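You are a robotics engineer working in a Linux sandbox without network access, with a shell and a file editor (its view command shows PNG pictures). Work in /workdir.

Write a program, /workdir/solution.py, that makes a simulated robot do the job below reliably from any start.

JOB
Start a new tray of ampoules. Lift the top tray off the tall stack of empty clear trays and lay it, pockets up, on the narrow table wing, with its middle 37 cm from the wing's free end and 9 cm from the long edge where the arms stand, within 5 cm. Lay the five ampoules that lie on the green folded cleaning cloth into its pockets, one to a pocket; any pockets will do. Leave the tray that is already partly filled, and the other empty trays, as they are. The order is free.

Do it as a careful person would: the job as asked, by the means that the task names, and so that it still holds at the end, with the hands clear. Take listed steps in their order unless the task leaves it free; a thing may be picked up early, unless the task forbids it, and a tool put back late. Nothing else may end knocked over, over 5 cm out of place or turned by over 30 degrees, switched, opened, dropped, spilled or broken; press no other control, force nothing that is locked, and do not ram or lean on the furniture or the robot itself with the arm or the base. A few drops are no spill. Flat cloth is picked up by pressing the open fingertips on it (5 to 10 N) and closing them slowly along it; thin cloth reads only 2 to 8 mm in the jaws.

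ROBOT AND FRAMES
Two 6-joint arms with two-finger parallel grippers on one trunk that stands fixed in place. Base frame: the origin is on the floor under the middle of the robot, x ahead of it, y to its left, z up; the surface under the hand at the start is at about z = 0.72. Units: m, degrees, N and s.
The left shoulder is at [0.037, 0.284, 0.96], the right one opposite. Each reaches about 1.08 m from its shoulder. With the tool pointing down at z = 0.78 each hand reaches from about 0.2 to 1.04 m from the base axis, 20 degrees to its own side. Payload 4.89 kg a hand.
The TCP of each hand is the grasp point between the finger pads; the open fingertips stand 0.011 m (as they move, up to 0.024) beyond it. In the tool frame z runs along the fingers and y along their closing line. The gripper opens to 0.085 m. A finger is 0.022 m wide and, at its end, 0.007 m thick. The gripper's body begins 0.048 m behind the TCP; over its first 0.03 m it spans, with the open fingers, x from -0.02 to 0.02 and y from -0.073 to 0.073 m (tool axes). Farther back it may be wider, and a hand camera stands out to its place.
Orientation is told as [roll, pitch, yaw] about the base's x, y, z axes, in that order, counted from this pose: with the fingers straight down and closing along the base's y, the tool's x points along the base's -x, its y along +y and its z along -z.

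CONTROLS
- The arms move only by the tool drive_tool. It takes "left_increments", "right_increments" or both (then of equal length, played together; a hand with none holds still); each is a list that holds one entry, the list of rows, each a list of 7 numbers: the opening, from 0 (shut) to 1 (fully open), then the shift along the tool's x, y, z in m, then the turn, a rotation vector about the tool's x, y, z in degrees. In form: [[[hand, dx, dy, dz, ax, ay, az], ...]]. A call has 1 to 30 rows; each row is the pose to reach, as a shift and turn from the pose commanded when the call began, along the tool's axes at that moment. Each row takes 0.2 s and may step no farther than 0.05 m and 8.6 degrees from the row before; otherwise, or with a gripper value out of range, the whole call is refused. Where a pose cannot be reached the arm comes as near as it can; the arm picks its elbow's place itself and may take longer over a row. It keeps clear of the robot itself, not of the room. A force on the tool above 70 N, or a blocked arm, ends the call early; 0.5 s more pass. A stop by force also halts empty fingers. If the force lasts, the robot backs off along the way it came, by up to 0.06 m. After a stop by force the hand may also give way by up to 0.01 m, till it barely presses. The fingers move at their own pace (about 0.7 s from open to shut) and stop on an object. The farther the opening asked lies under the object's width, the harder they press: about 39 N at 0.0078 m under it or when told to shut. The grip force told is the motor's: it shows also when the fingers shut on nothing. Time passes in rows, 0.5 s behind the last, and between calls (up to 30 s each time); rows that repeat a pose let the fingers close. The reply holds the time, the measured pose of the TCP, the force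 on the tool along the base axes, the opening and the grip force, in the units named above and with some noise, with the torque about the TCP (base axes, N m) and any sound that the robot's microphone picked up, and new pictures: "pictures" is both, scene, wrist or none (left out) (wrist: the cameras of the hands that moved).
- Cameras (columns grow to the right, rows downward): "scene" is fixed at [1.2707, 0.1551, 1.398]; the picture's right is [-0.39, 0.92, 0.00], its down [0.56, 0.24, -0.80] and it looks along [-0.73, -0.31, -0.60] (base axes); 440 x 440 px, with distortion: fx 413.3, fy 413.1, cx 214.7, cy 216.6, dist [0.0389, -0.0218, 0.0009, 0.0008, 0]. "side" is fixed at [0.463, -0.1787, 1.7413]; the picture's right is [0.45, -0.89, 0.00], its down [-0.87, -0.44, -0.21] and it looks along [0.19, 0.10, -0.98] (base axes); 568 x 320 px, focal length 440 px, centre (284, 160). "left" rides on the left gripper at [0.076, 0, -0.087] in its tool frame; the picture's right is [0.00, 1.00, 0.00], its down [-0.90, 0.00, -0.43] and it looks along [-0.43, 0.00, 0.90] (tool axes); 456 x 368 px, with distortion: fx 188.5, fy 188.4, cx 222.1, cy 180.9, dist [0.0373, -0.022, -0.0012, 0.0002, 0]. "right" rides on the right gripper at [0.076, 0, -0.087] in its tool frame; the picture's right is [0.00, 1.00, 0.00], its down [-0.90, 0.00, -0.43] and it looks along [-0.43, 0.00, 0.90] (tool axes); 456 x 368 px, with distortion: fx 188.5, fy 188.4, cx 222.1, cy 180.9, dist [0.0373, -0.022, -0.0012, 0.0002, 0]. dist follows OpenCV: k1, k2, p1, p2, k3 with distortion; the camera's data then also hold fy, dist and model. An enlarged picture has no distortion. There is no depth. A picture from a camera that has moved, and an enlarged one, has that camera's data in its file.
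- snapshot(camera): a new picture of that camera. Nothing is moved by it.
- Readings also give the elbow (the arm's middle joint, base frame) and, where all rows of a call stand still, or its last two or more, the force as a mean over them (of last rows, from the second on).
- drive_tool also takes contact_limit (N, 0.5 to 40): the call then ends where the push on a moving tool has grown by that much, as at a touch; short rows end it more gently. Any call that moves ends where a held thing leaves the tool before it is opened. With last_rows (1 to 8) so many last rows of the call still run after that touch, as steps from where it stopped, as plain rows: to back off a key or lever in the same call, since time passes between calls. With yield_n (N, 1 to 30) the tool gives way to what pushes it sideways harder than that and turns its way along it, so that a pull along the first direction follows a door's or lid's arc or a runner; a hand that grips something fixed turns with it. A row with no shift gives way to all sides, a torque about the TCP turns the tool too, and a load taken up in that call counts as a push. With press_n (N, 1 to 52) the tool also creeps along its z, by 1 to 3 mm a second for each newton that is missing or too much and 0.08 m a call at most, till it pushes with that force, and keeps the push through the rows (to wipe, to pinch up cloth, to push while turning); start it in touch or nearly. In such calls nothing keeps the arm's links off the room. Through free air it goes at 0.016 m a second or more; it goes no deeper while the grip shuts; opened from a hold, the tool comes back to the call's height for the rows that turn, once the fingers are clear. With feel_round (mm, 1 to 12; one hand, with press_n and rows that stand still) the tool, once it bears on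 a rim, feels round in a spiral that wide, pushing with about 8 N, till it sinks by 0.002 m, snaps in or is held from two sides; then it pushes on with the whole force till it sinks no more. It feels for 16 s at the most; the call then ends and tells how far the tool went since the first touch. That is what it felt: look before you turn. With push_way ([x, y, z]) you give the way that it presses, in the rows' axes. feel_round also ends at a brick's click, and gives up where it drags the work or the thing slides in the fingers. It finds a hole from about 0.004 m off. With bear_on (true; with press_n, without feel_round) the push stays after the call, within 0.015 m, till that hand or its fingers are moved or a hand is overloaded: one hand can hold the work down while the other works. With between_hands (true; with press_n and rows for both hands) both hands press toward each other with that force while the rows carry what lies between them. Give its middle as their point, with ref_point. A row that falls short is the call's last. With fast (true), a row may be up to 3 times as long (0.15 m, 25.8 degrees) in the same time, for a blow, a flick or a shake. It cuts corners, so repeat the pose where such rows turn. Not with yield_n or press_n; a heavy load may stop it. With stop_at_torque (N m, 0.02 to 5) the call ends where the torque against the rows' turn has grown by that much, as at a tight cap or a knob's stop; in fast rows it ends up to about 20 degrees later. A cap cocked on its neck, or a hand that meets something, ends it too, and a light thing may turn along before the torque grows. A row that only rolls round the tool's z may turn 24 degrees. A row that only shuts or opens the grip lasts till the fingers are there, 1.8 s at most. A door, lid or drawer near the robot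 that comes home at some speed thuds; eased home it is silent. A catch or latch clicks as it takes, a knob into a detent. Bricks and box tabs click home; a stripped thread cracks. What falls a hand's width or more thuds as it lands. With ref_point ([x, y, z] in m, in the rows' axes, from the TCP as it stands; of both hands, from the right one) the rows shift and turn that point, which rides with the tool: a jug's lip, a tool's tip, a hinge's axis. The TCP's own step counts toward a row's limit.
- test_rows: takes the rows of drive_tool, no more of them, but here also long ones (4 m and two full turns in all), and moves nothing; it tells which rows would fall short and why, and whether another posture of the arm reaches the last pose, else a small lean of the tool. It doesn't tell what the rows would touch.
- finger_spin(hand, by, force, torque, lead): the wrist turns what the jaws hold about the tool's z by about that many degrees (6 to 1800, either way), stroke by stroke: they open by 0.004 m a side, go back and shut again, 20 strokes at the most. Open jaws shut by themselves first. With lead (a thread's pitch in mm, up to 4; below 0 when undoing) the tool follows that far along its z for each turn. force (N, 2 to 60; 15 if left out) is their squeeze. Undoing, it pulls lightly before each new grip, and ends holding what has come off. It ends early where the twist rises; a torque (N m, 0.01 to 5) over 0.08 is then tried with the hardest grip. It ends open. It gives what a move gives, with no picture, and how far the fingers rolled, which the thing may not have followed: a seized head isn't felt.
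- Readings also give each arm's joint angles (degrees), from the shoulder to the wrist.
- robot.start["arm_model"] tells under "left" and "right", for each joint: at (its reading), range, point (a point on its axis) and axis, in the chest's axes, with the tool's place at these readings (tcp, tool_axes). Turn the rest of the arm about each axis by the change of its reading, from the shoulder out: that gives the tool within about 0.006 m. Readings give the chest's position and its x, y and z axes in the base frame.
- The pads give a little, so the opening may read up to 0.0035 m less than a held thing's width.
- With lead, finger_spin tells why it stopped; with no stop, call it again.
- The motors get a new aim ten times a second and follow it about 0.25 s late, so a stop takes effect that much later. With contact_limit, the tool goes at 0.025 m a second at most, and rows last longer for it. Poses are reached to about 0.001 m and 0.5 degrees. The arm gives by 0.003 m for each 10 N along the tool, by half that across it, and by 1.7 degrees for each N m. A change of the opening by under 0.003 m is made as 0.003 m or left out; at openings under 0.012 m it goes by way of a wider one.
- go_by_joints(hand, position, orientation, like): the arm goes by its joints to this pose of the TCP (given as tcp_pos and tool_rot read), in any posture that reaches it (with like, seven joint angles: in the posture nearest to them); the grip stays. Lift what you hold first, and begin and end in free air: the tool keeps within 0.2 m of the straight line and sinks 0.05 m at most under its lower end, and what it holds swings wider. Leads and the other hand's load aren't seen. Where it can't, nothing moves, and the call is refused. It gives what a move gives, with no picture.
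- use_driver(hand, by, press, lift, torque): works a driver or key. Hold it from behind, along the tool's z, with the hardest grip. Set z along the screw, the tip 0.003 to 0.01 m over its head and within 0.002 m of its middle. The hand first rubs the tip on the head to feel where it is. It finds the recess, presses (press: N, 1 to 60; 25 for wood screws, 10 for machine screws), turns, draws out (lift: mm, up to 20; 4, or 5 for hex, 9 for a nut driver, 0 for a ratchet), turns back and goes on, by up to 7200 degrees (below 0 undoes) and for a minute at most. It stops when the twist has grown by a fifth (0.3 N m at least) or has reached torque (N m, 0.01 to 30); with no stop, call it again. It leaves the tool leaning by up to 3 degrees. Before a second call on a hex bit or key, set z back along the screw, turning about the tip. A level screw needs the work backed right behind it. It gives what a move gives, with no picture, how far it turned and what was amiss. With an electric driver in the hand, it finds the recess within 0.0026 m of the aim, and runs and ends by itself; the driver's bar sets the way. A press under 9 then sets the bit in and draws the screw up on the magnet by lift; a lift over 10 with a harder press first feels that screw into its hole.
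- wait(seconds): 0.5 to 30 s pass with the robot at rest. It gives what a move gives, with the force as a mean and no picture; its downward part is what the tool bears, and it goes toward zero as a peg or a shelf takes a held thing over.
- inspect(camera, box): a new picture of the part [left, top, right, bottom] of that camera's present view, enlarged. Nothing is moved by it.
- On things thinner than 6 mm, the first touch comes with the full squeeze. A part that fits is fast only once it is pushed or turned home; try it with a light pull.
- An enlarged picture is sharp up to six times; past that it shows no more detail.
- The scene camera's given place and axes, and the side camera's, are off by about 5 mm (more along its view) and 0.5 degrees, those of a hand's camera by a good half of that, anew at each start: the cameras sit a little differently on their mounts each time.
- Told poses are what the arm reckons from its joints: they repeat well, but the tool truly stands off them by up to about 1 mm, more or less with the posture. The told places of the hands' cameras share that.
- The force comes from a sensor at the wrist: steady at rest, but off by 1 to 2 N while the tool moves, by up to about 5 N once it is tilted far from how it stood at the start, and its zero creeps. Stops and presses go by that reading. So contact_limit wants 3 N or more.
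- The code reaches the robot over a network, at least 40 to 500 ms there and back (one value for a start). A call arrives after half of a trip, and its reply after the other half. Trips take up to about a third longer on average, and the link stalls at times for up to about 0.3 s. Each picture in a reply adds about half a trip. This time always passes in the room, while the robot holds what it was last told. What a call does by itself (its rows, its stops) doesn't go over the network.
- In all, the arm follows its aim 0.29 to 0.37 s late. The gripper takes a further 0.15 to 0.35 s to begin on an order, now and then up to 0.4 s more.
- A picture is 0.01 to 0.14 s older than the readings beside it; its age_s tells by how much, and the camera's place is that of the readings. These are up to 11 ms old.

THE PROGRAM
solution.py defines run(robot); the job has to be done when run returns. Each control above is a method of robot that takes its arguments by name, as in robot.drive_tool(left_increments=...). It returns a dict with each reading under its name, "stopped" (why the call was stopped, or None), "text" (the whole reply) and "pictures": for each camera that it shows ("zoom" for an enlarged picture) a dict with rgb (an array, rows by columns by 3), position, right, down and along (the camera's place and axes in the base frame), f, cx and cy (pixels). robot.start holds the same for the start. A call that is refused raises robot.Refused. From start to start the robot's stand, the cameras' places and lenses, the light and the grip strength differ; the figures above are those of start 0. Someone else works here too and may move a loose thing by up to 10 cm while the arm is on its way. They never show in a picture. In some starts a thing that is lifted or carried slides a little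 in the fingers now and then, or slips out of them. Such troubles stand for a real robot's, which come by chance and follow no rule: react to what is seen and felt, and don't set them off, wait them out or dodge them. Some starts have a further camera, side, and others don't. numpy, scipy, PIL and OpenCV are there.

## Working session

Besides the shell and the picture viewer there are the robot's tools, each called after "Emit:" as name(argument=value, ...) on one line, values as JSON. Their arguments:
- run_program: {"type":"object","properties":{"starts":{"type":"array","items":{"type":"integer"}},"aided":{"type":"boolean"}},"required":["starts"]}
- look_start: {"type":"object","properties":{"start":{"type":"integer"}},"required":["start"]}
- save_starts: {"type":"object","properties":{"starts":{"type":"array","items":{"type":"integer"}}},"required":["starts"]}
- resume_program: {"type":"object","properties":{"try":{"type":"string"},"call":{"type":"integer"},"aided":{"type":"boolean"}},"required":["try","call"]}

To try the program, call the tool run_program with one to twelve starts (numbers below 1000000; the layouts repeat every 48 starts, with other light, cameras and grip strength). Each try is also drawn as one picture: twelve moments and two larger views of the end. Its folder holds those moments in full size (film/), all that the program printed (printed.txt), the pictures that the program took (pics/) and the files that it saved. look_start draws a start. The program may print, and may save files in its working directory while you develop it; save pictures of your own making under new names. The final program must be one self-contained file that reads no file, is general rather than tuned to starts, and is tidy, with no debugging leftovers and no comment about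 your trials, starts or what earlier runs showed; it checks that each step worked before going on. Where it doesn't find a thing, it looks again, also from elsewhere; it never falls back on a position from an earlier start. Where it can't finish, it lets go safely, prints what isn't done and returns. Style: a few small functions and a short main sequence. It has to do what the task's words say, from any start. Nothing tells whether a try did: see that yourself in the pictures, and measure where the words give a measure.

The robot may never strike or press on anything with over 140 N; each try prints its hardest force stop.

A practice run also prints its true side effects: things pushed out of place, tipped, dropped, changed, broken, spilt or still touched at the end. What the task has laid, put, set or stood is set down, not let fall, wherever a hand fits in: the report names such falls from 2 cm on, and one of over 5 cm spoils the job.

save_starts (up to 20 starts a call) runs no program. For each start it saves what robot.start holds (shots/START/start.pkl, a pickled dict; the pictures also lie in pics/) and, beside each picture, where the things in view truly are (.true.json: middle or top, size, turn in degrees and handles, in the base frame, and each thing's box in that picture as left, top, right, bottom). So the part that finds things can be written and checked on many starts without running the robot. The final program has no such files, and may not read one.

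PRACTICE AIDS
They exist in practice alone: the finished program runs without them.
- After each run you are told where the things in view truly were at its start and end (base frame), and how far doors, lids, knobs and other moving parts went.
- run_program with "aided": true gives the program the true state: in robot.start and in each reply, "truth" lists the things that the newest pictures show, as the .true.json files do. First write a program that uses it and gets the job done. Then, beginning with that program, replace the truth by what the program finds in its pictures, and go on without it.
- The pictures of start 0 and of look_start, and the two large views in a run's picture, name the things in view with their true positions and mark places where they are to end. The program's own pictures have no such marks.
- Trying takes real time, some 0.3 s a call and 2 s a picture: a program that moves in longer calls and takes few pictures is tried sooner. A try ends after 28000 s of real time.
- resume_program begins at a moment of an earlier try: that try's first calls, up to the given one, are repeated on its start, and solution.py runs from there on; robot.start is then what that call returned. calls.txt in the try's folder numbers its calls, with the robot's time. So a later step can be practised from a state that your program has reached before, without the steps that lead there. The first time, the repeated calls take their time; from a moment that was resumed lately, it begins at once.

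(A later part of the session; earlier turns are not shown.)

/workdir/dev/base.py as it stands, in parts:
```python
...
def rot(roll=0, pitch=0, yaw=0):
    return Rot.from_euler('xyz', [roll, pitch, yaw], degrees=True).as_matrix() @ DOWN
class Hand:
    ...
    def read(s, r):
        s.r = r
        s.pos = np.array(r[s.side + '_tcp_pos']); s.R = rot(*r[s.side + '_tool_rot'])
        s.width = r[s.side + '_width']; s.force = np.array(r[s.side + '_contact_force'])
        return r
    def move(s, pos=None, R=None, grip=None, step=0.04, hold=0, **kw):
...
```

Emit:
run_program(starts=[1,2,3,4,5,6], aided=true)

```text
start 1: the program ran to its end; ended at 132 s after 56 calls; force stops 0; side effects: none; picture: runs/011_start1/film.png
truly, at the start (base frame, m): empty ampoule tray middle [0.906, -0.079, 0.771], turned -88.0 degrees; narrow table wing top [0.79, -0.03, 0.72], turned -90.0 degrees; ampoule middle [0.736, 0.095, 0.745], turned -90.0 degrees; empty ampoule tray top [0.906, -0.079, 0.768], turned -88.0 degrees; ampoule middle [0.736, 0.14, 0.745], turned -90.0 degrees; ampoule middle [0.736, 0.185, 0.745], turned -90.0 degrees; ampoule middle [0.736, 0.23, 0.745], turned -90.0 degrees; ampoule middle [0.796, 0.16, 0.745], turned -90.0 degrees; long carton flap middle [0.746, -0.378, 0.798], turned to 204.1 degrees (shut 0.0, open 170.0); ampoule middle [0.775, -0.154, 0.726], turned -87.0 degrees; ampoule middle [0.774, -0.141, 0.726], turned -87.0 degrees; ampoule middle [0.773, -0.128, 0.726], turned -87.0 degrees; begun ampoule tray middle [0.774, -0.148, 0.723], turned -87.0 degrees; ampoule middle [0.773, -0.115, 0.726], turned -87.0 degrees; ampoule middle [0.772, -0.102, 0.726], turned -87.0 degrees; ampoule middle [0.771,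 -0.089, 0.726], turned -87.0 degrees
truly, at the end (base frame, m): empty ampoule tray middle [0.679, -0.073, 0.723], turned -90.0 degrees; narrow table wing top [0.79, -0.03, 0.72], turned -90.0 degrees; ampoule middle [0.68, -0.132, 0.726], turned -90.0 degrees; empty ampoule tray top [0.679, -0.073, 0.721], turned -90.0 degrees; ampoule middle [0.679, -0.106, 0.726], turned -90.0 degrees; ampoule middle [0.679, -0.08, 0.726], turned -90.0 degrees; ampoule middle [0.736, 0.229, 0.745], turned -90.0 degrees; ampoule middle [0.68, -0.028, 0.726], turned -90.0 degrees; ampoule middle [0.771, -0.089, 0.726], turned -87.0 degrees; ampoule middle [0.772, -0.102, 0.726], turned -87.0 degrees; ampoule middle [0.773, -0.115, 0.726], turned -87.0 degrees; ampoule middle [0.773, -0.128, 0.726], turned -87.0 degrees; ampoule middle [0.774, -0.141, 0.726], turned -87.0 degrees; ampoule middle [0.775, -0.154, 0.726], turned -87.0 degrees; begun ampoule tray middle [0.774, -0.148, 0.723], turned -87.0 degrees; empty ampoule tray middle [0.904, -0.08, 0.764], turned -88.0 degrees
truly, parts that move: long carton flap turns from 0 (shut) to 170 (open) degrees: 204.1 at the start, 204.1 to 204.1 on the way, 204.1 at the end; carton side panel turns from 86 (shut) to 0 (open) degrees: 0.9 at the start, 0.9 to 0.9 on the way, 0.9 at the end; carton front panel turns from 86 (shut) to 0 (open) degrees: 0.9 at the start, 0.9 to 0.9 on the way, 0.9 at the end; carton side panel turns from 86 (shut) to 0 (open) degrees: 0.9 at the start, 0.9 to 0.9 on the way, 0.9 at the end; carton end flap turns from 0 (shut) to 92 (open) degrees: 0 at the start, 0 to 0 on the way, 0 at the end
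hover 5.8 0.0723 0.0 ([5.4, 0.0, -72.7], -88.0, 4)  []
grip 11.0 0.0601 18.9 ([1.2, 0.1, -18.5], -88.0, 3)  []
up 12.9 0.0601 19.2 ([0.8, -0.4, -18.3], -88.0, 3)  []
over 16.6 0.0601 18.5 ([-0.1, 0.2, -18.5], -90.0, 1)  []
low 18.5 0.0601 18.4 ([-0.5, -0.4, -18.5], -90.0, 0)  []
left 24.8 0.07 0.1 ([0.1, -0.1, -76.9], -90.0, 0)  []
0 hover 28.6 0.0241 0.1 ([10.4, 0.3, -56.5], -90.0, 0)  []
  up 34.6 0.0106 18.2 ([9.7, -0.4, -22.0], -90.0, 2)  []
  over 38.4 0.0106 18.0 ([9.5, -0.5, -21.6], -90.0, 2)  []
  low 40.3 0.0106 17.9 ([10.1, -0.7, -21.6], -90.0, 2)  []
1 hover 48.6 0.0244 0.0 ([10.6, 0.6, -57.7], -90.0, 0)  []
  up 55.2 0.0106 18.0 ([9.4, -0.3, -21.3], -90.0, 3)  []
  over 59.1 0.0106 18.1 ([9.2, -0.3, -20.5], -90.0, 3)  []
  low 61.1 0.0106 18.2 ([9.1, 0.2, -21.4], -90.0, 3)  []
2 hover 69.8 0.0244 0.1 ([9.6, -0.7, -57.6], -90.0, 0)  []
  up 75.9 0.0106 19.5 ([9.4, -0.4, -20.8], -90.0, 2)  []
  over 80.0 0.0106 19.1 ([9.5, -0.2, -21.3], -90.0, 2)  []
  low 82.0 0.0106 20.2 ([9.4, 0.3, -20.7], -90.0, 2)  []
3 hover 90.8 0.0244 0.1 ([11.9, 8.9, -55.5], -90.0, 0)  []
  up 96.5 0.0063 0.0 ([12.4, 2.7, -32.9], -90.0, 0)  []
  over 100.8 0.0063 0.0 ([8.5, -28.5, -52.1], -90.0, 68)  []
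  low 102.8 0.0063 0.0 ([9.2, -28.4, -30.2], -90.0, 68)  []
4 hover 111.2 0.0238 0.1 ([14.3, 4.9, -55.7], -90.0, 0)  []
  up 117.3 0.0106 18.8 ([11.6, 0.0, -20.2], -90.0, 6)  []
  over 120.9 0.0106 18.7 ([12.0, -0.3, -20.8], -90.0, 6)  []
  low 122.8 0.0106 18.4 ([12.3, 0.5, -20.6], -90.0, 6)  []
empty a [-111, -43, 3] -90.0 0; ampoule [-110, -102, 6] -90.0 7; ampoule [-111, -76, 6] -90.0 52; ampoule [-111, -50, 6] -90.0 70; ampoule [-54, 259, 25] -90.0 1; ampoule [-110, 2, 6] -90.0 75; ampoule [-19, -59, 6] -87.0 4; ampoule [-18, -72, 6] -87.0 31; ampoule [-17, -85, 6] -87.0 9; ampoule [-17, -98, 6] -87.0 42; ampoule [-16, -111, 6] -87.0 14; ampoule [-15, -124, 6] -87.0 0; begun a [-16, -118, 3] -87.0 0; empty a [114, -50, 44] -88.0 3;

start 2: the program ran to its end; ended at 137 s after 56 calls; force stops 0; side effects: none; picture: runs/011_start2/film.png
truly, at the start (base frame, m): empty ampoule tray middle [0.806, -0.079, 0.771], turned -88.0 degrees; narrow table wing top [0.69, -0.03, 0.72], turned -90.0 degrees; ampoule middle [0.636, 0.095, 0.745], turned -90.0 degrees; empty ampoule tray top [0.806, -0.079, 0.768], turned -88.0 degrees; ampoule middle [0.636, 0.14, 0.745], turned -90.0 degrees; ampoule middle [0.636, 0.185, 0.745], turned -90.0 degrees; ampoule middle [0.636, 0.23, 0.745], turned -90.0 degrees; ampoule middle [0.696, 0.16, 0.745], turned -90.0 degrees; long carton flap middle [0.646, -0.378, 0.798], turned to 204.1 degrees (shut 0.0, open 170.0); empty ampoule tray middle [0.739, -0.252, 0.73], turned -179.0 degrees; empty ampoule tray middle [0.74, -0.252, 0.723], turned -178.0 degrees; folded cleaning cloth middle [0.63, 0.16, 0.73], turned -90.0 degrees; ampoule middle [0.675, -0.154, 0.726], turned -87.0 degrees; ampoule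 middle [0.674, -0.141, 0.726], turned -87.0 degrees; begun ampoule tray middle [0.674, -0.148, 0.723], turned -87.0 degrees; ampoule middle [0.673, -0.128, 0.726], turned -87.0 degrees
truly, at the end (base frame, m): empty ampoule tray middle [0.58, -0.073, 0.723], turned -90.0 degrees; narrow table wing top [0.69, -0.03, 0.72], turned -90.0 degrees; ampoule middle [0.58, -0.131, 0.726], turned -90.0 degrees; empty ampoule tray top [0.58, -0.073, 0.721], turned -90.0 degrees; ampoule middle [0.58, -0.105, 0.726], turned -90.0 degrees; ampoule middle [0.58, -0.079, 0.726], turned -90.0 degrees; ampoule middle [0.58, -0.053, 0.726], turned -90.0 degrees; ampoule middle [0.579, -0.027, 0.726], turned -90.0 degrees; ampoule middle [0.671, -0.089, 0.726], turned -87.0 degrees; ampoule middle [0.672, -0.102, 0.726], turned -87.0 degrees; ampoule middle [0.673, -0.115, 0.726], turned -87.0 degrees; ampoule middle [0.673, -0.128, 0.726], turned -87.0 degrees; ampoule middle [0.674, -0.141, 0.726], turned -87.0 degrees; ampoule middle [0.675, -0.154, 0.726], turned -87.0 degrees; begun ampoule tray middle [0.674, -0.148, 0.723], turned -87.0 degrees; empty ampoule tray middle [0.804, -0.079, 0.764], turned -88.0 degrees
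truly, parts that move: long carton flap turns from 0 (shut) to 170 (open) degrees: 204.1 at the start, 204.1 to 204.1 on the way, 204.1 at the end; carton side panel turns from 86 (shut) to 0 (open) degrees: 0.9 at the start, 0.9 to 0.9 on the way, 0.9 at the end; carton front panel turns from 86 (shut) to 0 (open) degrees: 0.9 at the start, 0.9 to 0.9 on the way, 0.9 at the end; carton end flap turns from 0 (shut) to 92 (open) degrees: 0 at the start, 0 to 0 on the way, 0 at the end; carton side panel turns from 86 (shut) to 0 (open) degrees: 0.9 at the start, 0.9 to 0.9 on the way, 0.9 at the end; carton side panel turns from 86 (shut) to 0 (open) degrees: 0.9 at the start, 0.9 to 0.9 on the way, 0.9 at the end; carton end flap turns from 0 (shut) to 92 (open) degrees: 0 at the start, 0 to 0 on the way, 0 at the end; carton end flap turns from 0 (shut) to 92 (open) degrees: 0 at the start, 0 to 0 on the way, 0 at the end
hover 5.4 0.0724 0.1 ([5.3, 0.0, -72.1], -88.0, 4)  []
grip 10.9 0.06 19.4 ([0.6, 0.3, -18.5], -88.0, 4)  []
up 12.4 0.06 20.1 ([0.8, -0.4, -18.3], -88.0, 4)  []
over 15.8 0.06 20.5 ([-0.1, -0.4, -18.4], -90.0, 0)  []
low 17.4 0.06 20.5 ([-0.6, -0.5, -18.7], -90.0, 0)  []
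left 22.9 0.07 0.1 ([0.3, -0.1, -76.8], -90.0, 0)  []
0 hover 26.3 0.0236 0.0 ([9.7, 0.2, -55.8], -90.0, 0)  []
  up 35.8 0.0104 8.7 ([10.1, -0.8, -21.1], -90.0, 3)  []
  over 39.2 0.0104 9.2 ([9.3, -0.3, -21.6], -90.0, 2)  []
  low 40.9 0.0104 9.0 ([9.4, -0.2, -21.3], -90.0, 3)  []
1 hover 47.9 0.0236 0.0 ([10.8, -0.4, -56.5], -90.0, 0)  []
  up 57.5 0.0104 8.8 ([10.0, 0.0, -21.0], -90.0, 2)  []
  over 61.1 0.0104 9.4 ([9.2, -0.2, -20.9], -90.0, 2)  []
  low 62.7 0.0104 8.5 ([9.1, -0.7, -21.5], -90.0, 2)  []
2 hover 70.2 0.0236 0.1 ([12.4, -1.1, -57.6], -90.0, 0)  []
  up 79.7 0.0104 9.2 ([9.6, 0.0, -20.9], -90.0, 2)  []
  over 83.5 0.0104 8.7 ([9.6, -0.3, -21.2], -90.0, 2)  []
  low 85.0 0.0104 8.6 ([8.8, -0.3, -20.9], -90.0, 2)  []
3 hover 92.5 0.0236 0.1 ([10.3, 0.0, -57.1], -90.0, 0)  []
  up 102.1 0.0104 8.8 ([9.7, -0.5, -20.9], -90.0, 3)  []
  over 106.0 0.0104 8.5 ([9.5, -0.5, -21.3], -90.0, 3)  []
  low 107.6 0.0104 8.8 ([9.4, 0.2, -21.3], -90.0, 3)  []
4 hover 115.0 0.0236 0.0 ([10.6, 0.3, -56.4], -90.0, 0)  []
  up 124.5 0.0104 8.8 ([9.4, -0.5, -21.4], -90.0, 1)  []
  over 127.6 0.0104 9.1 ([9.5, 0.3, -21.4], -90.0, 3)  []
  low 129.2 0.0104 8.6 ([9.5, -0.4, -20.7], -90.0, 3)  []
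empty a [-110, -43, 3] -90.0 0; ampoule [-110, -101, 6] -90.0 0; ampoule [-110, -75, 6] -90.0 12; ampoule [-110, -49, 6] -90.0 31; ampoule [-110, -23, 6] -90.0 58; ampoule [-111, 3, 6] -90.0 50; ampoule [-19, -59, 6] -87.0 4; ampoule [-18, -72, 6] -87.0 31; ampoule [-17, -85, 6] -87.0 9; ampoule [-17, -98, 6] -87.0 42; ampoule [-16, -111, 6] -87.0 14; ampoule [-15, -124, 6] -87.0 0; begun a [-16, -118, 3] -87.0 0; empty a [114, -49, 44] -88.0 3;

start 3: the program ran to its end; ended at 112 s after 56 calls; force stops 0; side effects: none; picture: runs/011_start3/film.png
truly, at the start (base frame, m): empty ampoule tray middle [0.906, -0.129, 0.771], turned -88.0 degrees; narrow table wing top [0.79, -0.08, 0.72], turned -90.0 degrees; ampoule middle [0.736, 0.045, 0.745], turned -90.0 degrees; empty ampoule tray top [0.906, -0.129, 0.768], turned -88.0 degrees; ampoule middle [0.736, 0.09, 0.745], turned -90.0 degrees; ampoule middle [0.736, 0.135, 0.745], turned -90.0 degrees; ampoule middle [0.736, 0.18, 0.745], turned -90.0 degrees; ampoule middle [0.796, 0.11, 0.745], turned -90.0 degrees; long carton flap middle [0.746, -0.428, 0.798], turned to 204.1 degrees (shut 0.0, open 170.0); folded cleaning cloth middle [0.73, 0.11, 0.73], turned -90.0 degrees; ampoule middle [0.775, -0.204, 0.726], turned -87.0 degrees; ampoule middle [0.774, -0.191, 0.726], turned -87.0 degrees; ampoule middle [0.773, -0.178, 0.726], turned -87.0 degrees; begun ampoule tray middle [0.774, -0.198, 0.723], turned -87.0 degrees; ampoule middle [0.773, -0.165, 0.726], turned -87.0 degrees; ampoule middle [0.772, -0.152, 0.726], turned -87.0 degrees
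truly, at the end (base frame, m): empty ampoule tray middle [0.68, -0.122, 0.723], turned -90.0 degrees; narrow table wing top [0.79, -0.08, 0.72], turned -90.0 degrees; ampoule middle [0.68, -0.18, 0.726], turned -90.0 degrees; empty ampoule tray top [0.68, -0.122, 0.721], turned -90.0 degrees; ampoule middle [0.68, -0.154, 0.726], turned -91.0 degrees; ampoule middle [0.681, -0.128, 0.726], turned -90.0 degrees; ampoule middle [0.681, -0.102, 0.726], turned -90.0 degrees; ampoule middle [0.68, -0.076, 0.726], turned -90.0 degrees; ampoule middle [0.771, -0.139, 0.726], turned -87.0 degrees; ampoule middle [0.772, -0.152, 0.726], turned -87.0 degrees; ampoule middle [0.773, -0.165, 0.726], turned -87.0 degrees; ampoule middle [0.773, -0.178, 0.726], turned -87.0 degrees; ampoule middle [0.774, -0.191, 0.726], turned -87.0 degrees; ampoule middle [0.775, -0.204, 0.726], turned -87.0 degrees; begun ampoule tray middle [0.774, -0.198, 0.723], turned -87.0 degrees; empty ampoule tray middle [0.904, -0.13, 0.764], turned -88.0 degrees
truly, parts that move: long carton flap turns from 0 (shut) to 170 (open) degrees: 204.1 at the start, 204.1 to 204.1 on the way, 204.1 at the end; carton side panel turns from 86 (shut) to 0 (open) degrees: 0.9 at the start, 0.9 to 0.9 on the way, 0.9 at the end; carton front panel turns from 86 (shut) to 0 (open) degrees: 0.9 at the start, 0.9 to 0.9 on the way, 0.9 at the end; carton end flap turns from 0 (shut) to 92 (open) degrees: 0 at the start, 0 to 0 on the way, 0 at the end; carton end flap turns from 0 (shut) to 92 (open) degrees: 0 at the start, 0 to 0 on the way, 0 at the end
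hover 5.5 0.0724 0.1 ([5.7, -0.2, -73.1], -88.0, 4)  []
grip 10.1 0.06 24.1 ([1.3, -0.5, -17.0], -88.0, 3)  []
up 11.5 0.06 24.0 ([1.3, -0.7, -17.0], -88.0, 3)  []
over 14.9 0.06 24.2 ([0.4, -1.5, -16.9], -90.0, 1)  []
low 16.3 0.06 24.0 ([-0.3, -1.2, -17.0], -90.0, 1)  []
left 21.6 0.07 0.0 ([-0.4, -1.7, -76.6], -90.0, 0)  []
0 hover 24.8 0.0236 0.1 ([10.6, 0.3, -57.3], -90.0, 0)  []
  up 29.6 0.0104 17.6 ([8.7, 0.0, -21.4], -90.0, 1)  []
  over 32.8 0.0104 18.1 ([8.8, -0.3, -21.0], -90.0, 1)  []
  low 34.2 0.0104 18.3 ([9.8, -0.2, -21.2], -90.0, 1)  []
1 hover 41.3 0.0245 0.1 ([9.3, -0.4, -57.3], -90.0, 0)  []
  up 46.2 0.0104 17.9 ([9.4, -0.4, -21.8], -90.0, 1)  []
  over 49.7 0.0104 18.6 ([9.2, -0.2, -21.2], -90.0, 3)  []
  low 51.1 0.0104 17.8 ([9.2, -0.4, -21.8], -90.0, 3)  []
2 hover 59.0 0.0245 0.1 ([9.2, 0.7, -57.4], -90.0, 0)  []
  up 64.8 0.0104 17.9 ([10.6, 0.1, -21.1], -90.0, 2)  []
  over 68.4 0.0104 17.3 ([10.8, 0.1, -20.6], -90.0, 2)  []
  low 69.8 0.0104 18.1 ([11.1, -0.7, -20.7], -90.0, 2)  []
3 hover 76.8 0.0245 0.0 ([8.8, 0.8, -57.0], -90.0, 0)  []
  up 82.4 0.0104 18.1 ([9.9, -0.1, -21.7], -90.0, 1)  []
  over 87.0 0.0104 16.9 ([10.1, -0.2, -22.5], -90.0, 1)  []
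  low 88.4 0.0104 17.1 ([10.0, 0.1, -22.4], -90.0, 1)  []
4 hover 95.5 0.0245 0.0 ([10.6, -0.4, -56.8], -90.0, 0)  []
  up 100.7 0.0104 18.2 ([9.9, -0.3, -21.5], -90.0, 2)  []
  over 103.7 0.0104 18.2 ([9.7, 0.4, -21.3], -90.0, 2)  []
  low 105.2 0.0104 17.9 ([9.6, 0.0, -21.4], -90.0, 2)  []
empty a [-110, -42, 3] -90.0 0; ampoule [-110, -100, 6] -90.0 12; ampoule [-110, -74, 6] -91.0 63; ampoule [-109, -48, 6] -90.0 66; ampoule [-109, -22, 6] -90.0 62; ampoule [-110, 4, 6] -90.0 15; ampoule [-19, -59, 6] -87.0 4; ampoule [-18, -72, 6] -87.0 31; ampoule [-17, -85, 6] -87.0 9; ampoule [-17, -98, 6] -87.0 42; ampoule [-16, -111, 6] -87.0 14; ampoule [-15, -124, 6] -87.0 0; begun a [-16, -118, 3] -87.0 0; empty a [114, -50, 44] -88.0 3;

start 4: the program ran to its end; ended at 132 s after 56 calls; force stops 0; side effects: none; picture: runs/011_start4/film.png
truly, at the start (base frame, m): empty ampoule tray middle [0.806, -0.129, 0.771], turned -88.0 degrees; narrow table wing top [0.69, -0.08, 0.72], turned -90.0 degrees; ampoule middle [0.636, 0.045, 0.745], turned -90.0 degrees; empty ampoule tray top [0.806, -0.129, 0.768], turned -88.0 degrees; ampoule middle [0.636, 0.09, 0.745], turned -90.0 degrees; ampoule middle [0.636, 0.135, 0.745], turned -90.0 degrees; ampoule middle [0.636, 0.18, 0.745], turned -90.0 degrees; ampoule middle [0.696, 0.11, 0.745], turned -90.0 degrees; long carton flap middle [0.646, -0.428, 0.798], turned to 204.1 degrees (shut 0.0, open 170.0); ampoule middle [0.679, -0.51, 0.779], turned -40.0 degrees; ampoule middle [0.694, -0.511, 0.781], turned 138.0 degrees; ampoule middle [0.645, -0.526, 0.776], turned 96.0 degrees; ampoule middle [0.678, -0.523, 0.776], turned -42.0 degrees; ampoule middle [0.604, -0.517, 0.779], turned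 79.0 degrees; empty ampoule tray middle [0.74, -0.302, 0.73], turned -179.0 degrees; ampoule middle [0.682, -0.534, 0.779], turned -25.0 degrees
truly, at the end (base frame, m): empty ampoule tray middle [0.58, -0.122, 0.723], turned -90.0 degrees; narrow table wing top [0.69, -0.08, 0.72], turned -90.0 degrees; ampoule middle [0.581, -0.181, 0.726], turned -90.0 degrees; empty ampoule tray top [0.58, -0.122, 0.721], turned -90.0 degrees; ampoule middle [0.58, -0.155, 0.726], turned -91.0 degrees; ampoule middle [0.58, -0.129, 0.726], turned -90.0 degrees; ampoule middle [0.581, -0.103, 0.726], turned -90.0 degrees; ampoule middle [0.581, -0.077, 0.726], turned -90.0 degrees; ampoule middle [0.671, -0.139, 0.726], turned -87.0 degrees; ampoule middle [0.672, -0.152, 0.726], turned -87.0 degrees; ampoule middle [0.673, -0.165, 0.726], turned -87.0 degrees; ampoule middle [0.673, -0.178, 0.726], turned -87.0 degrees; ampoule middle [0.674, -0.191, 0.726], turned -87.0 degrees; ampoule middle [0.675, -0.204, 0.726], turned -87.0 degrees; begun ampoule tray middle [0.674, -0.197, 0.723], turned -87.0 degrees; empty ampoule tray middle [0.804, -0.129, 0.764], turned -88.0 degrees
truly, parts that move: long carton flap turns from 0 (shut) to 170 (open) degrees: 204.1 at the start, 204.1 to 204.1 on the way, 204.1 at the end; carton side panel turns from 86 (shut) to 0 (open) degrees: 0.9 at the start, 0.9 to 0.9 on the way, 0.9 at the end; carton front panel turns from 86 (shut) to 0 (open) degrees: 0.9 at the start, 0.9 to 0.9 on the way, 0.9 at the end; carton end flap turns from 0 (shut) to 92 (open) degrees: 0 at the start, 0 to 0 on the way, 0 at the end; carton side panel turns from 86 (shut) to 0 (open) degrees: 0.9 at the start, 0.9 to 0.9 on the way, 0.9 at the end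; carton side panel turns from 86 (shut) to 0 (open) degrees: 0.9 at the start, 0.9 to 0.9 on the way, 0.9 at the end
hover 5.2 0.0724 0.0 ([5.1, -0.6, -72.5], -88.0, 4)  []
grip 9.7 0.0599 21.2 ([1.7, 0.6, -18.3], -88.0, 3)  []
up 11.2 0.0599 21.6 ([1.4, 0.7, -18.7], -88.0, 3)  []
over 14.5 0.0599 21.6 ([-0.3, 0.7, -18.8], -90.0, 1)  []
low 15.9 0.0599 20.8 ([-0.5, 0.4, -18.6], -90.0, 1)  []
left 21.2 0.07 0.0 ([-0.6, -0.2, -76.4], -90.0, 0)  []
0 hover 24.6 0.0245 0.0 ([9.8, -0.9, -58.4], -90.0, 0)  []
  up 33.9 0.0104 6.0 ([9.8, -0.6, -20.8], -90.0, 2)  []
  over 37.2 0.0104 6.4 ([9.9, 0.3, -21.4], -90.0, 2)  []
  low 38.7 0.0104 6.0 ([9.0, 0.0, -20.8], -90.0, 2)  []
1 hover 45.5 0.0239 0.1 ([10.8, -0.3, -57.5], -90.0, 0)  []
  up 54.9 0.0104 9.1 ([9.5, -0.3, -21.0], -90.0, 2)  []
  over 58.4 0.0104 8.7 ([9.3, -0.6, -20.8], -90.0, 2)  []
  low 59.9 0.0104 8.2 ([9.5, 0.3, -20.4], -90.0, 2)  []
2 hover 67.2 0.0236 0.0 ([10.6, -0.6, -56.6], -90.0, 0)  []
  up 76.6 0.0104 9.8 ([9.3, -0.7, -21.3], -90.0, 2)  []
  over 80.2 0.0104 9.5 ([9.6, -0.2, -21.6], -90.0, 2)  []
  low 81.7 0.0104 9.6 ([9.4, -0.2, -20.9], -90.0, 2)  []
3 hover 88.9 0.0236 0.1 ([10.3, -1.0, -57.6], -90.0, 0)  []
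  up 98.3 0.0104 9.8 ([10.2, -0.5, -21.9], -90.0, 3)  []
  over 102.2 0.0104 9.3 ([9.3, -0.9, -21.6], -90.0, 2)  []
  low 103.7 0.0104 8.9 ([10.2, -0.6, -21.4], -90.0, 3)  []
4 hover 110.7 0.0236 0.0 ([11.6, -0.4, -57.6], -90.0, 0)  []
  up 120.0 0.0104 9.0 ([9.4, 0.2, -20.6], -90.0, 2)  []
  over 123.1 0.0104 9.4 ([9.0, -0.2, -21.2], -90.0, 2)  []
  low 124.7 0.0104 9.0 ([9.1, -0.2, -20.7], -90.0, 2)  []
empty a [-110, -42, 3] -90.0 0; ampoule [-109, -101, 6] -90.0 3; ampoule [-110, -75, 6] -91.0 56; ampoule [-110, -49, 6] -90.0 42; ampoule [-109, -23, 6] -90.0 54; ampoule [-109, 3, 6] -90.0 56; ampoule [-19, -59, 6] -87.0 4; ampoule [-18, -72, 6] -87.0 31; ampoule [-17, -85, 6] -87.0 9; ampoule [-17, -98, 6] -87.0 42; ampoule [-16, -111, 6] -87.0 14; ampoule [-15, -124, 6] -87.0 0; begun a [-16, -117, 3] -87.0 0; empty a [114, -49, 44] -88.0 3;

start 5: the program ran to its end; ended at 111 s after 56 calls; force stops 0; side effects: none; picture: runs/011_start5/film.png
truly, at the start (base frame, m): empty ampoule tray middle [0.856, -0.129, 0.771], turned -88.0 degrees; narrow table wing top [0.74, -0.08, 0.72], turned -90.0 degrees; ampoule middle [0.686, 0.045, 0.745], turned -90.0 degrees; empty ampoule tray top [0.856, -0.129, 0.768], turned -88.0 degrees; ampoule middle [0.686, 0.09, 0.745], turned -90.0 degrees; ampoule middle [0.686, 0.135, 0.745], turned -90.0 degrees; ampoule middle [0.686, 0.18, 0.745], turned -90.0 degrees; ampoule middle [0.746, 0.11, 0.745], turned -90.0 degrees; ampoule middle [0.723, -0.178, 0.726], turned -87.0 degrees; ampoule middle [0.724, -0.191, 0.726], turned -87.0 degrees; ampoule middle [0.723, -0.165, 0.726], turned -87.0 degrees; ampoule middle [0.725, -0.204, 0.726], turned -87.0 degrees; ampoule middle [0.722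, -0.152, 0.726], turned -87.0 degrees; ampoule middle [0.721, -0.139, 0.726], turned -87.0 degrees; begun ampoule tray middle [0.724, -0.198, 0.723], turned -87.0 degrees; long carton flap middle [0.696, -0.428, 0.798], turned to 204.1 degrees (shut 0.0, open 170.0)
truly, at the end (base frame, m): empty ampoule tray middle [0.631, -0.122, 0.723], turned -90.0 degrees; narrow table wing top [0.74, -0.08, 0.72], turned -90.0 degrees; ampoule middle [0.63, -0.181, 0.726], turned -90.0 degrees; empty ampoule tray top [0.631, -0.122, 0.721], turned -90.0 degrees; ampoule middle [0.631, -0.155, 0.726], turned -90.0 degrees; ampoule middle [0.631, -0.129, 0.726], turned -90.0 degrees; ampoule middle [0.631, -0.103, 0.726], turned -90.0 degrees; ampoule middle [0.63, -0.077, 0.726], turned -90.0 degrees; ampoule middle [0.721, -0.139, 0.726], turned -87.0 degrees; ampoule middle [0.722, -0.152, 0.726], turned -87.0 degrees; ampoule middle [0.723, -0.165, 0.726], turned -87.0 degrees; ampoule middle [0.723, -0.178, 0.726], turned -87.0 degrees; ampoule middle [0.724, -0.191, 0.726], turned -87.0 degrees; ampoule middle [0.725, -0.204, 0.726], turned -87.0 degrees; begun ampoule tray middle [0.724, -0.198, 0.723], turned -87.0 degrees; empty ampoule tray middle [0.854, -0.129, 0.764], turned -88.0 degrees
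truly, parts that move: long carton flap turns from 0 (shut) to 170 (open) degrees: 204.1 at the start, 204.1 to 204.1 on the way, 204.1 at the end; carton side panel turns from 86 (shut) to 0 (open) degrees: 0.9 at the start, 0.9 to 0.9 on the way, 0.9 at the end; carton front panel turns from 86 (shut) to 0 (open) degrees: 0.9 at the start, 0.9 to 0.9 on the way, 0.9 at the end; carton end flap turns from 0 (shut) to 92 (open) degrees: 0 at the start, 0 to 0 on the way, 0 at the end; carton end flap turns from 0 (shut) to 92 (open) degrees: 0 at the start, 0 to 0 on the way, 0 at the end; carton side panel turns from 86 (shut) to 0 (open) degrees: 0.9 at the start, 0.9 to 0.9 on the way, 0.9 at the end; carton side panel turns from 86 (shut) to 0 (open) degrees: 0.9 at the start, 0.9 to 0.9 on the way, 0.9 at the end
hover 5.3 0.0725 0.0 ([5.6, -0.5, -73.0], -88.0, 4)  []
grip 9.8 0.06 17.3 ([0.8, 0.5, -17.5], -88.0, 4)  []
up 11.3 0.06 18.0 ([1.1, 0.4, -18.2], -88.0, 4)  []
over 14.6 0.06 17.4 ([0.1, 0.2, -17.9], -90.0, 0)  []
low 16.1 0.06 17.7 ([-0.4, 0.0, -18.0], -90.0, 0)  []
left 21.4 0.0704 0.0 ([0.0, 0.1, -77.1], -90.0, 0)  []
0 hover 24.7 0.0239 0.2 ([9.9, -0.1, -56.8], -90.0, 0)  []
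  up 29.9 0.0103 18.8 ([9.8, 0.0, -21.8], -90.0, 2)  []
  over 33.2 0.0103 19.3 ([9.7, -0.1, -21.5], -90.0, 2)  []
  low 34.7 0.0103 18.8 ([9.5, -0.4, -21.0], -90.0, 2)  []
1 hover 41.7 0.0244 0.0 ([10.1, -0.3, -57.4], -90.0, 0)  []
  up 46.9 0.0103 18.4 ([9.7, 0.2, -21.6], -90.0, 2)  []
  over 50.4 0.0103 18.6 ([9.5, -0.1, -22.3], -90.0, 2)  []
  low 51.9 0.0103 18.3 ([9.5, -0.2, -22.1], -90.0, 2)  []
2 hover 59.3 0.0244 0.1 ([10.9, -1.0, -56.6], -90.0, 0)  []
  up 64.2 0.0103 17.9 ([9.5, 0.7, -21.5], -90.0, 2)  []
  over 67.8 0.0103 18.2 ([10.2, 0.4, -21.6], -90.0, 2)  []
  low 69.4 0.0103 18.3 ([9.6, 0.3, -21.6], -90.0, 2)  []
3 hover 76.6 0.0244 0.1 ([9.4, 0.2, -55.8], -90.0, 0)  []
  up 81.7 0.0103 18.9 ([9.7, -0.4, -21.5], -90.0, 1)  []
  over 85.6 0.0103 18.7 ([10.0, 0.2, -21.6], -90.0, 1)  []
  low 87.1 0.0103 18.3 ([10.1, 0.3, -20.8], -90.0, 1)  []
4 hover 94.1 0.0244 0.1 ([9.2, 0.1, -57.4], -90.0, 0)  []
  up 99.0 0.0103 18.2 ([9.3, 0.2, -21.6], -90.0, 2)  []
  over 102.1 0.0103 19.2 ([9.9, 0.2, -21.0], -90.0, 2)  []
  low 103.5 0.0103 19.3 ([9.3, 0.1, -21.0], -90.0, 2)  []
empty a [-109, -42, 3] -90.0 0; ampoule [-110, -101, 6] -90.0 10; ampoule [-109, -75, 6] -90.0 60; ampoule [-109, -49, 6] -90.0 66; ampoule [-109, -23, 6] -90.0 56; ampoule [-110, 3, 6] -90.0 55; ampoule [-19, -59, 6] -87.0 4; ampoule [-18, -72, 6] -87.0 31; ampoule [-17, -85, 6] -87.0 9; ampoule [-17, -98, 6] -87.0 42; ampoule [-16, -111, 6] -87.0 14; ampoule [-15, -124, 6] -87.0 0; begun a [-16, -118, 3] -87.0 0; empty a [114, -49, 44] -88.0 3;

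start 6: the program ran to its end; ended at 106 s after 56 calls; force stops 0; side effects: none; picture: runs/011_start6/film.png
truly, at the start (base frame, m): empty ampoule tray middle [0.806, -0.179, 0.771], turned -88.0 degrees; narrow table wing top [0.69, -0.13, 0.72], turned -90.0 degrees; ampoule middle [0.636, -0.005, 0.745], turned -90.0 degrees; empty ampoule tray top [0.806, -0.179, 0.768], turned -88.0 degrees; ampoule middle [0.636, 0.04, 0.745], turned -90.0 degrees; ampoule middle [0.636, 0.085, 0.745], turned -90.0 degrees; ampoule middle [0.636, 0.13, 0.745], turned -90.0 degrees; ampoule middle [0.696, 0.06, 0.745], turned -90.0 degrees; empty ampoule tray middle [0.804, -0.179, 0.764], turned -88.0 degrees; empty ampoule tray middle [0.804, -0.18, 0.757], turned -89.0 degrees; empty ampoule tray middle [0.739, -0.352, 0.73], turned -179.0 degrees; ampoule middle [0.675, -0.254, 0.726], turned -87.0 degrees; empty ampoule tray middle [0.802, -0.18, 0.75], turned -88.0 degrees; ampoule middle [0.674, -0.241, 0.726], turned -87.0 degrees; begun ampoule tray middle [0.674, -0.248, 0.723], turned -87.0 degrees; ampoule middle [0.673, -0.228, 0.726], turned -87.0 degrees
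truly, at the end (base frame, m): empty ampoule tray middle [0.58, -0.172, 0.723], turned -90.0 degrees; narrow table wing top [0.69, -0.13, 0.72], turned -90.0 degrees; ampoule middle [0.58, -0.231, 0.726], turned -90.0 degrees; empty ampoule tray top [0.58, -0.172, 0.721], turned -90.0 degrees; ampoule middle [0.581, -0.205, 0.726], turned -90.0 degrees; ampoule middle [0.581, -0.179, 0.726], turned -90.0 degrees; ampoule middle [0.58, -0.153, 0.726], turned -90.0 degrees; ampoule middle [0.581, -0.127, 0.726], turned -90.0 degrees; ampoule middle [0.671, -0.189, 0.726], turned -87.0 degrees; ampoule middle [0.672, -0.202, 0.726], turned -87.0 degrees; ampoule middle [0.673, -0.215, 0.726], turned -87.0 degrees; ampoule middle [0.673, -0.228, 0.726], turned -87.0 degrees; ampoule middle [0.674, -0.241, 0.726], turned -87.0 degrees; ampoule middle [0.675, -0.254, 0.726], turned -87.0 degrees; begun ampoule tray middle [0.674, -0.248, 0.723], turned -87.0 degrees; empty ampoule tray middle [0.804, -0.179, 0.764], turned -88.0 degrees
truly, parts that move: carton side panel turns from 86 (shut) to 0 (open) degrees: 0.9 at the start, 0.9 to 0.9 on the way, 0.9 at the end; carton front panel turns from 86 (shut) to 0 (open) degrees: 0.9 at the start, 0.9 to 0.9 on the way, 0.9 at the end; carton end flap turns from 0 (shut) to 92 (open) degrees: 0 at the start, 0 to 0 on the way, 0 at the end; carton end flap turns from 0 (shut) to 92 (open) degrees: 0 at the start, 0 to 0 on the way, 0 at the end; carton side panel turns from 86 (shut) to 0 (open) degrees: 0.9 at the start, 0.9 to 0.9 on the way, 0.9 at the end; carton side panel turns from 86 (shut) to 0 (open) degrees: 0.9 at the start, 0.9 to 0.9 on the way, 0.9 at the end
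hover 5.7 0.0725 0.1 ([4.4, -0.1, -73.1], -88.0, 4)  []
grip 10.6 0.06 29.8 ([1.5, 0.3, -17.3], -88.0, 3)  []
up 11.9 0.06 29.3 ([0.8, 0.1, -17.3], -88.0, 3)  []
over 15.1 0.06 30.3 ([-0.4, -0.2, -17.2], -90.0, 0)  []
low 16.5 0.06 29.5 ([0.3, 0.1, -17.2], -90.0, 0)  []
left 21.6 0.0701 0.2 ([0.3, 0.3, -76.8], -90.0, 0)  []
0 hover 24.8 0.0235 0.1 ([10.0, -0.6, -55.9], -90.0, 0)  []
  up 29.4 0.0103 18.9 ([9.7, 0.1, -22.3], -90.0, 2)  []
  over 32.6 0.0103 18.5 ([9.9, -0.3, -21.5], -90.0, 2)  []
  low 33.9 0.0103 18.7 ([10.0, -0.4, -21.7], -90.0, 2)  []
1 hover 40.5 0.0245 0.0 ([10.3, -0.1, -58.2], -90.0, 0)  []
  up 45.5 0.0103 18.2 ([9.9, 0.5, -21.2], -90.0, 2)  []
  over 48.9 0.0103 17.6 ([10.1, 0.1, -20.5], -90.0, 2)  []
  low 50.3 0.0103 18.0 ([10.1, -0.4, -21.0], -90.0, 2)  []
2 hover 57.2 0.0245 0.1 ([9.4, -0.5, -57.2], -90.0, 0)  []
  up 62.1 0.0103 19.8 ([10.4, -0.1, -21.6], -90.0, 2)  []
  over 65.7 0.0103 19.3 ([10.2, -0.2, -20.9], -90.0, 2)  []
  low 67.1 0.0103 19.8 ([10.0, 0.6, -21.4], -90.0, 2)  []
3 hover 73.9 0.0245 0.1 ([9.2, -0.7, -57.2], -90.0, 0)  []
  up 78.8 0.0103 18.2 ([10.1, 0.5, -21.1], -90.0, 2)  []
  over 82.5 0.0103 18.3 ([9.8, -0.1, -21.1], -90.0, 2)  []
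  low 83.9 0.0103 17.9 ([10.4, -0.1, -20.7], -90.0, 2)  []
4 hover 90.5 0.0245 0.1 ([10.3, -0.1, -56.2], -90.0, 0)  []
  up 95.3 0.0103 19.4 ([10.5, 0.6, -21.2], -90.0, 3)  []
  over 98.3 0.0103 19.3 ([10.1, 0.2, -21.1], -90.0, 3)  []
  low 99.7 0.0103 19.2 ([10.7, 0.3, -21.0], -90.0, 3)  []
empty a [-110, -42, 3] -90.0 0; ampoule [-110, -101, 6] -90.0 1; ampoule [-109, -75, 6] -90.0 39; ampoule [-109, -49, 6] -90.0 53; ampoule [-110, -23, 6] -90.0 59; ampoule [-109, 3, 6] -90.0 71; ampoule [-19, -59, 6] -87.0 4; ampoule [-18, -72, 6] -87.0 31; ampoule [-17, -85, 6] -87.0 9; ampoule [-17, -98, 6] -87.0 42; ampoule [-16, -111, 6] -87.0 14; ampoule [-15, -124, 6] -87.0 0; begun a [-16, -118, 3] -87.0 0; empty a [114, -49, 44] -88.0 3;
```

```bash
cd /workdir; cat dev/base.py > solution.py; cat >> solution.py <<'E'
DATA = {}
def project(p, X):
    d = np.atleast_2d(X) - p['position']
    z = d @ p['along']
    return np.stack([p['cx'] + p['f'] * (d @ p['right']) / z, p['cy'] + p['f'] * (d @ p['down']) / z], -1)
def shot(H, name, pts=None, box=None):
    if pts is not None:
        c = dict(H.cam0); c['position'] = H.pos + H.R @ H.cam_p
        for k in ('right', 'down', 'along'): c[k] = H.R @ H.cam_ax[k]
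        uv = project(c, pts); lo = np.maximum(uv.min(0), 0); hi = np.minimum(uv.max(0), [455, 367])
        box = [int(lo[0]), int(lo[1]), int(hi[0]) + 1, int(hi[1]) + 1]
    r = H.robot.snapshot(camera=H.side) if box is None else H.robot.inspect(camera=H.side, box=box)
    p = list(r['pictures'].values())[0]
    DATA[name] = dict(p, side=H.side, tcp=H.pos.copy(), R=H.R.copy(), width=H.width, truth=r.get('truth'), box=box)
def setup(H):
    H.cam0 = {k: v for k, v in H.robot.start['pictures'][H.side].items() if k != 'rgb'}
    H.cam_p = H.R.T @ (H.cam0['position'] - H.pos)
    H.cam_ax = {k: H.R.T @ H.cam0[k] for k in ('right', 'down', 'along')}
def around(c, a, b): return np.array([c + [i * a, j * b, 0] for i in (-1, 1) for j in (-1, 1)])
LOG = []
def fine(H, p, R=None, **k):
    H.move(p, R, **k); e = [np.round(1000 * (H.pos - p), 1).tolist()]
    for i in range(3):
        if np.abs(H.pos - p).max() < 0.00025: break
        H.move(p, R); e.append(np.round(1000 * (H.pos - p), 1).tolist())
    LOG.append(str(e))
def run(robot):
    o = np.array([t for t in robot.start['truth'] if 'wing' in t['name']][0]['top'])
    DATA['o'] = o
    R = Hand(robot, 'right'); L = Hand(robot, 'left'); setup(R); setup(L)
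    g = o + [-0.11, -0.04, 0]
    R.move([0.45, -0.45, 1.08], rot())
    L.move([0.62, 0.12, 1.12], rot()); shot(L, 'overL')
    L.move(g + [0, 0, 0.04], rot(), hold=1); shot(L, 'calL', box=[130, 170, 314, 320])
    L.move(g + [0, 0, 0.018]); L.move(g + [0, 0, 0.005], step=0.002, contact_limit=3); L.read(robot.wait(seconds=0.5)); DATA['touchL'] = (L.pos.copy(), L.force.copy())
    L.move(g + [0, 0, 0.1]); L.move([0.45, 0.45, 1.08], rot())
    R.move(g + [0.17, 0, 0.33], rot()); shot(R, 'overR')
    R.move(g + [0, 0, 0.04], rot(), hold=1); shot(R, 'calR', box=[130, 170, 314, 320])
    R.move(g + [0, 0, 0.018]); R.move(g + [0, 0, 0.005], step=0.002, contact_limit=3); R.read(robot.wait(seconds=0.5)); DATA['touchR'] = (R.pos.copy(), R.force.copy())
    R.move(g + [0, 0, 0.14])
    st = o + [0.116, -0.049, 0.0505]
    G = rot(pitch=-4) @ Rot.from_euler('z', 88, degrees=True).as_matrix()
    n = -G[:, 2]; top = st + 0.0035 * n
    V = rot(yaw=-88)
    for i, dx in enumerate((-0.055, -0.01, 0.03)):
        R.move(top + [dx, -0.05, 0.085], V, hold=1); shot(R, f'stack{i}', around(top, 0.05, 0.09))
    R.move(top + 0.04 * n, G, grip=72 / 85)
    fine(R, top + (0.0188 - 0.0042) * n, G, step=0.01)
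    R.move(grip=54 / 85, hold=2)
    R.move(R.pos + 0.015 * n, step=0.005, hold=1); shot(R, 'held0', around(top + 0.015 * n, 0.045, 0.085))
    G2 = rot(yaw=-90)
    R.move(g + [0, 0, 0.08], G2, step=0.02); R.move(g + [0, 0, 0.035], G2, step=0.02, hold=1); shot(R, 'held1', around(g + [0, 0, 0.02], 0.045, 0.085))
    R.move(g + [0, 0, 0.015], G2, step=0.002, contact_limit=3); DATA['laid'] = R.pos.copy()
    R.move(grip=70 / 85, hold=2)
    R.move(g + [0, 0, 0.06], G2, step=0.02, grip=70 / 85)
    for i, dx in enumerate((-0.055, 0.03)):
        R.move(g + [dx, -0.05, 0.092], G2, hold=1, grip=1); shot(R, f'laid{i}', around(g, 0.05, 0.09))
    R.move(g + [0, 0, 0.3], rot()); R.move([0.45, -0.45, 1.08], rot())
    cl = o + [-0.06, 0.19, 0.025]
    L.move(cl + [0.03, 0, 0.16], rot(), hold=1); shot(L, 'cloth', around(cl, 0.12, 0.13))
    A = [(-54, 125), (-54, 260), (6, 190), (-54, 170)]
    tray = g + [0.0, 0, 0.0063]
    for k, (a, off) in enumerate(zip(A, (0, 0.002, -0.002, 0.001))):
        c = o + [a[0] / 1000, a[1] / 1000, 0.0252]
        p = c + [-0.010, 0, 0.0242 - 0.0035]
        L.move(p + [0.045, 0.035, 0.04], rot(), grip=1, hold=1); shot(L, f'amp{k}a', around(c, 0.04, 0.03))
        L.move(p + [0, 0, 0.02], rot(), grip=26 / 85, hold=2); shot(L, f'amp{k}b', around(c, 0.04, 0.03))
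        fine(L, p, rot(), step=0.01)
        L.move(grip=4 / 85, hold=2); LOG.append(f"grip {L.r['time_s']} {L.width} {L.r['left_gripper_force']}")
        L.move(p + [0, 0, 0.012], step=0.01)
        q = tray + [-0.010 + off, -0.0585 + 0.026 * k, 0.0242 - 0.0035]
        L.move(q + [0, 0, 0.03], step=0.02, hold=1); shot(L, f'hand{k}', box=[182, 180, 262, 246]); shot(L, f'hover{k}', around(tray, 0.045, 0.085))
        fine(L, q + [0, 0, 0.008], rot(), step=0.01)
        L.move(L.pos + [0, 0, -0.01], step=0.002, contact_limit=3); LOG.append(f'touch {np.round(1000 * (L.pos - q), 1)}')
        L.move(L.pos + [0, 0, 0.001]); L.move(grip=17 / 85, hold=1)
        L.move(q + [0, 0, 0.03], step=0.01)
    for i, d in enumerate(([0.0, -0.02, 0.06], [0.065, 0.02, 0.06])):
        L.move(tray + d, rot(), grip=1, hold=2); shot(L, f'end{i}', around(tray, 0.045, 0.085))
    L.move(g + [0.1, 0.05, 0.25], rot(), hold=1); shot(L, 'search', around(g + [0.07, 0.08, 0], 0.16, 0.22))
    DATA['log'] = LOG
    pickle.dump(DATA, open('data.pkl', 'wb'))
E
cp solution.py dev/collect.py
```

```text
(no output)
```

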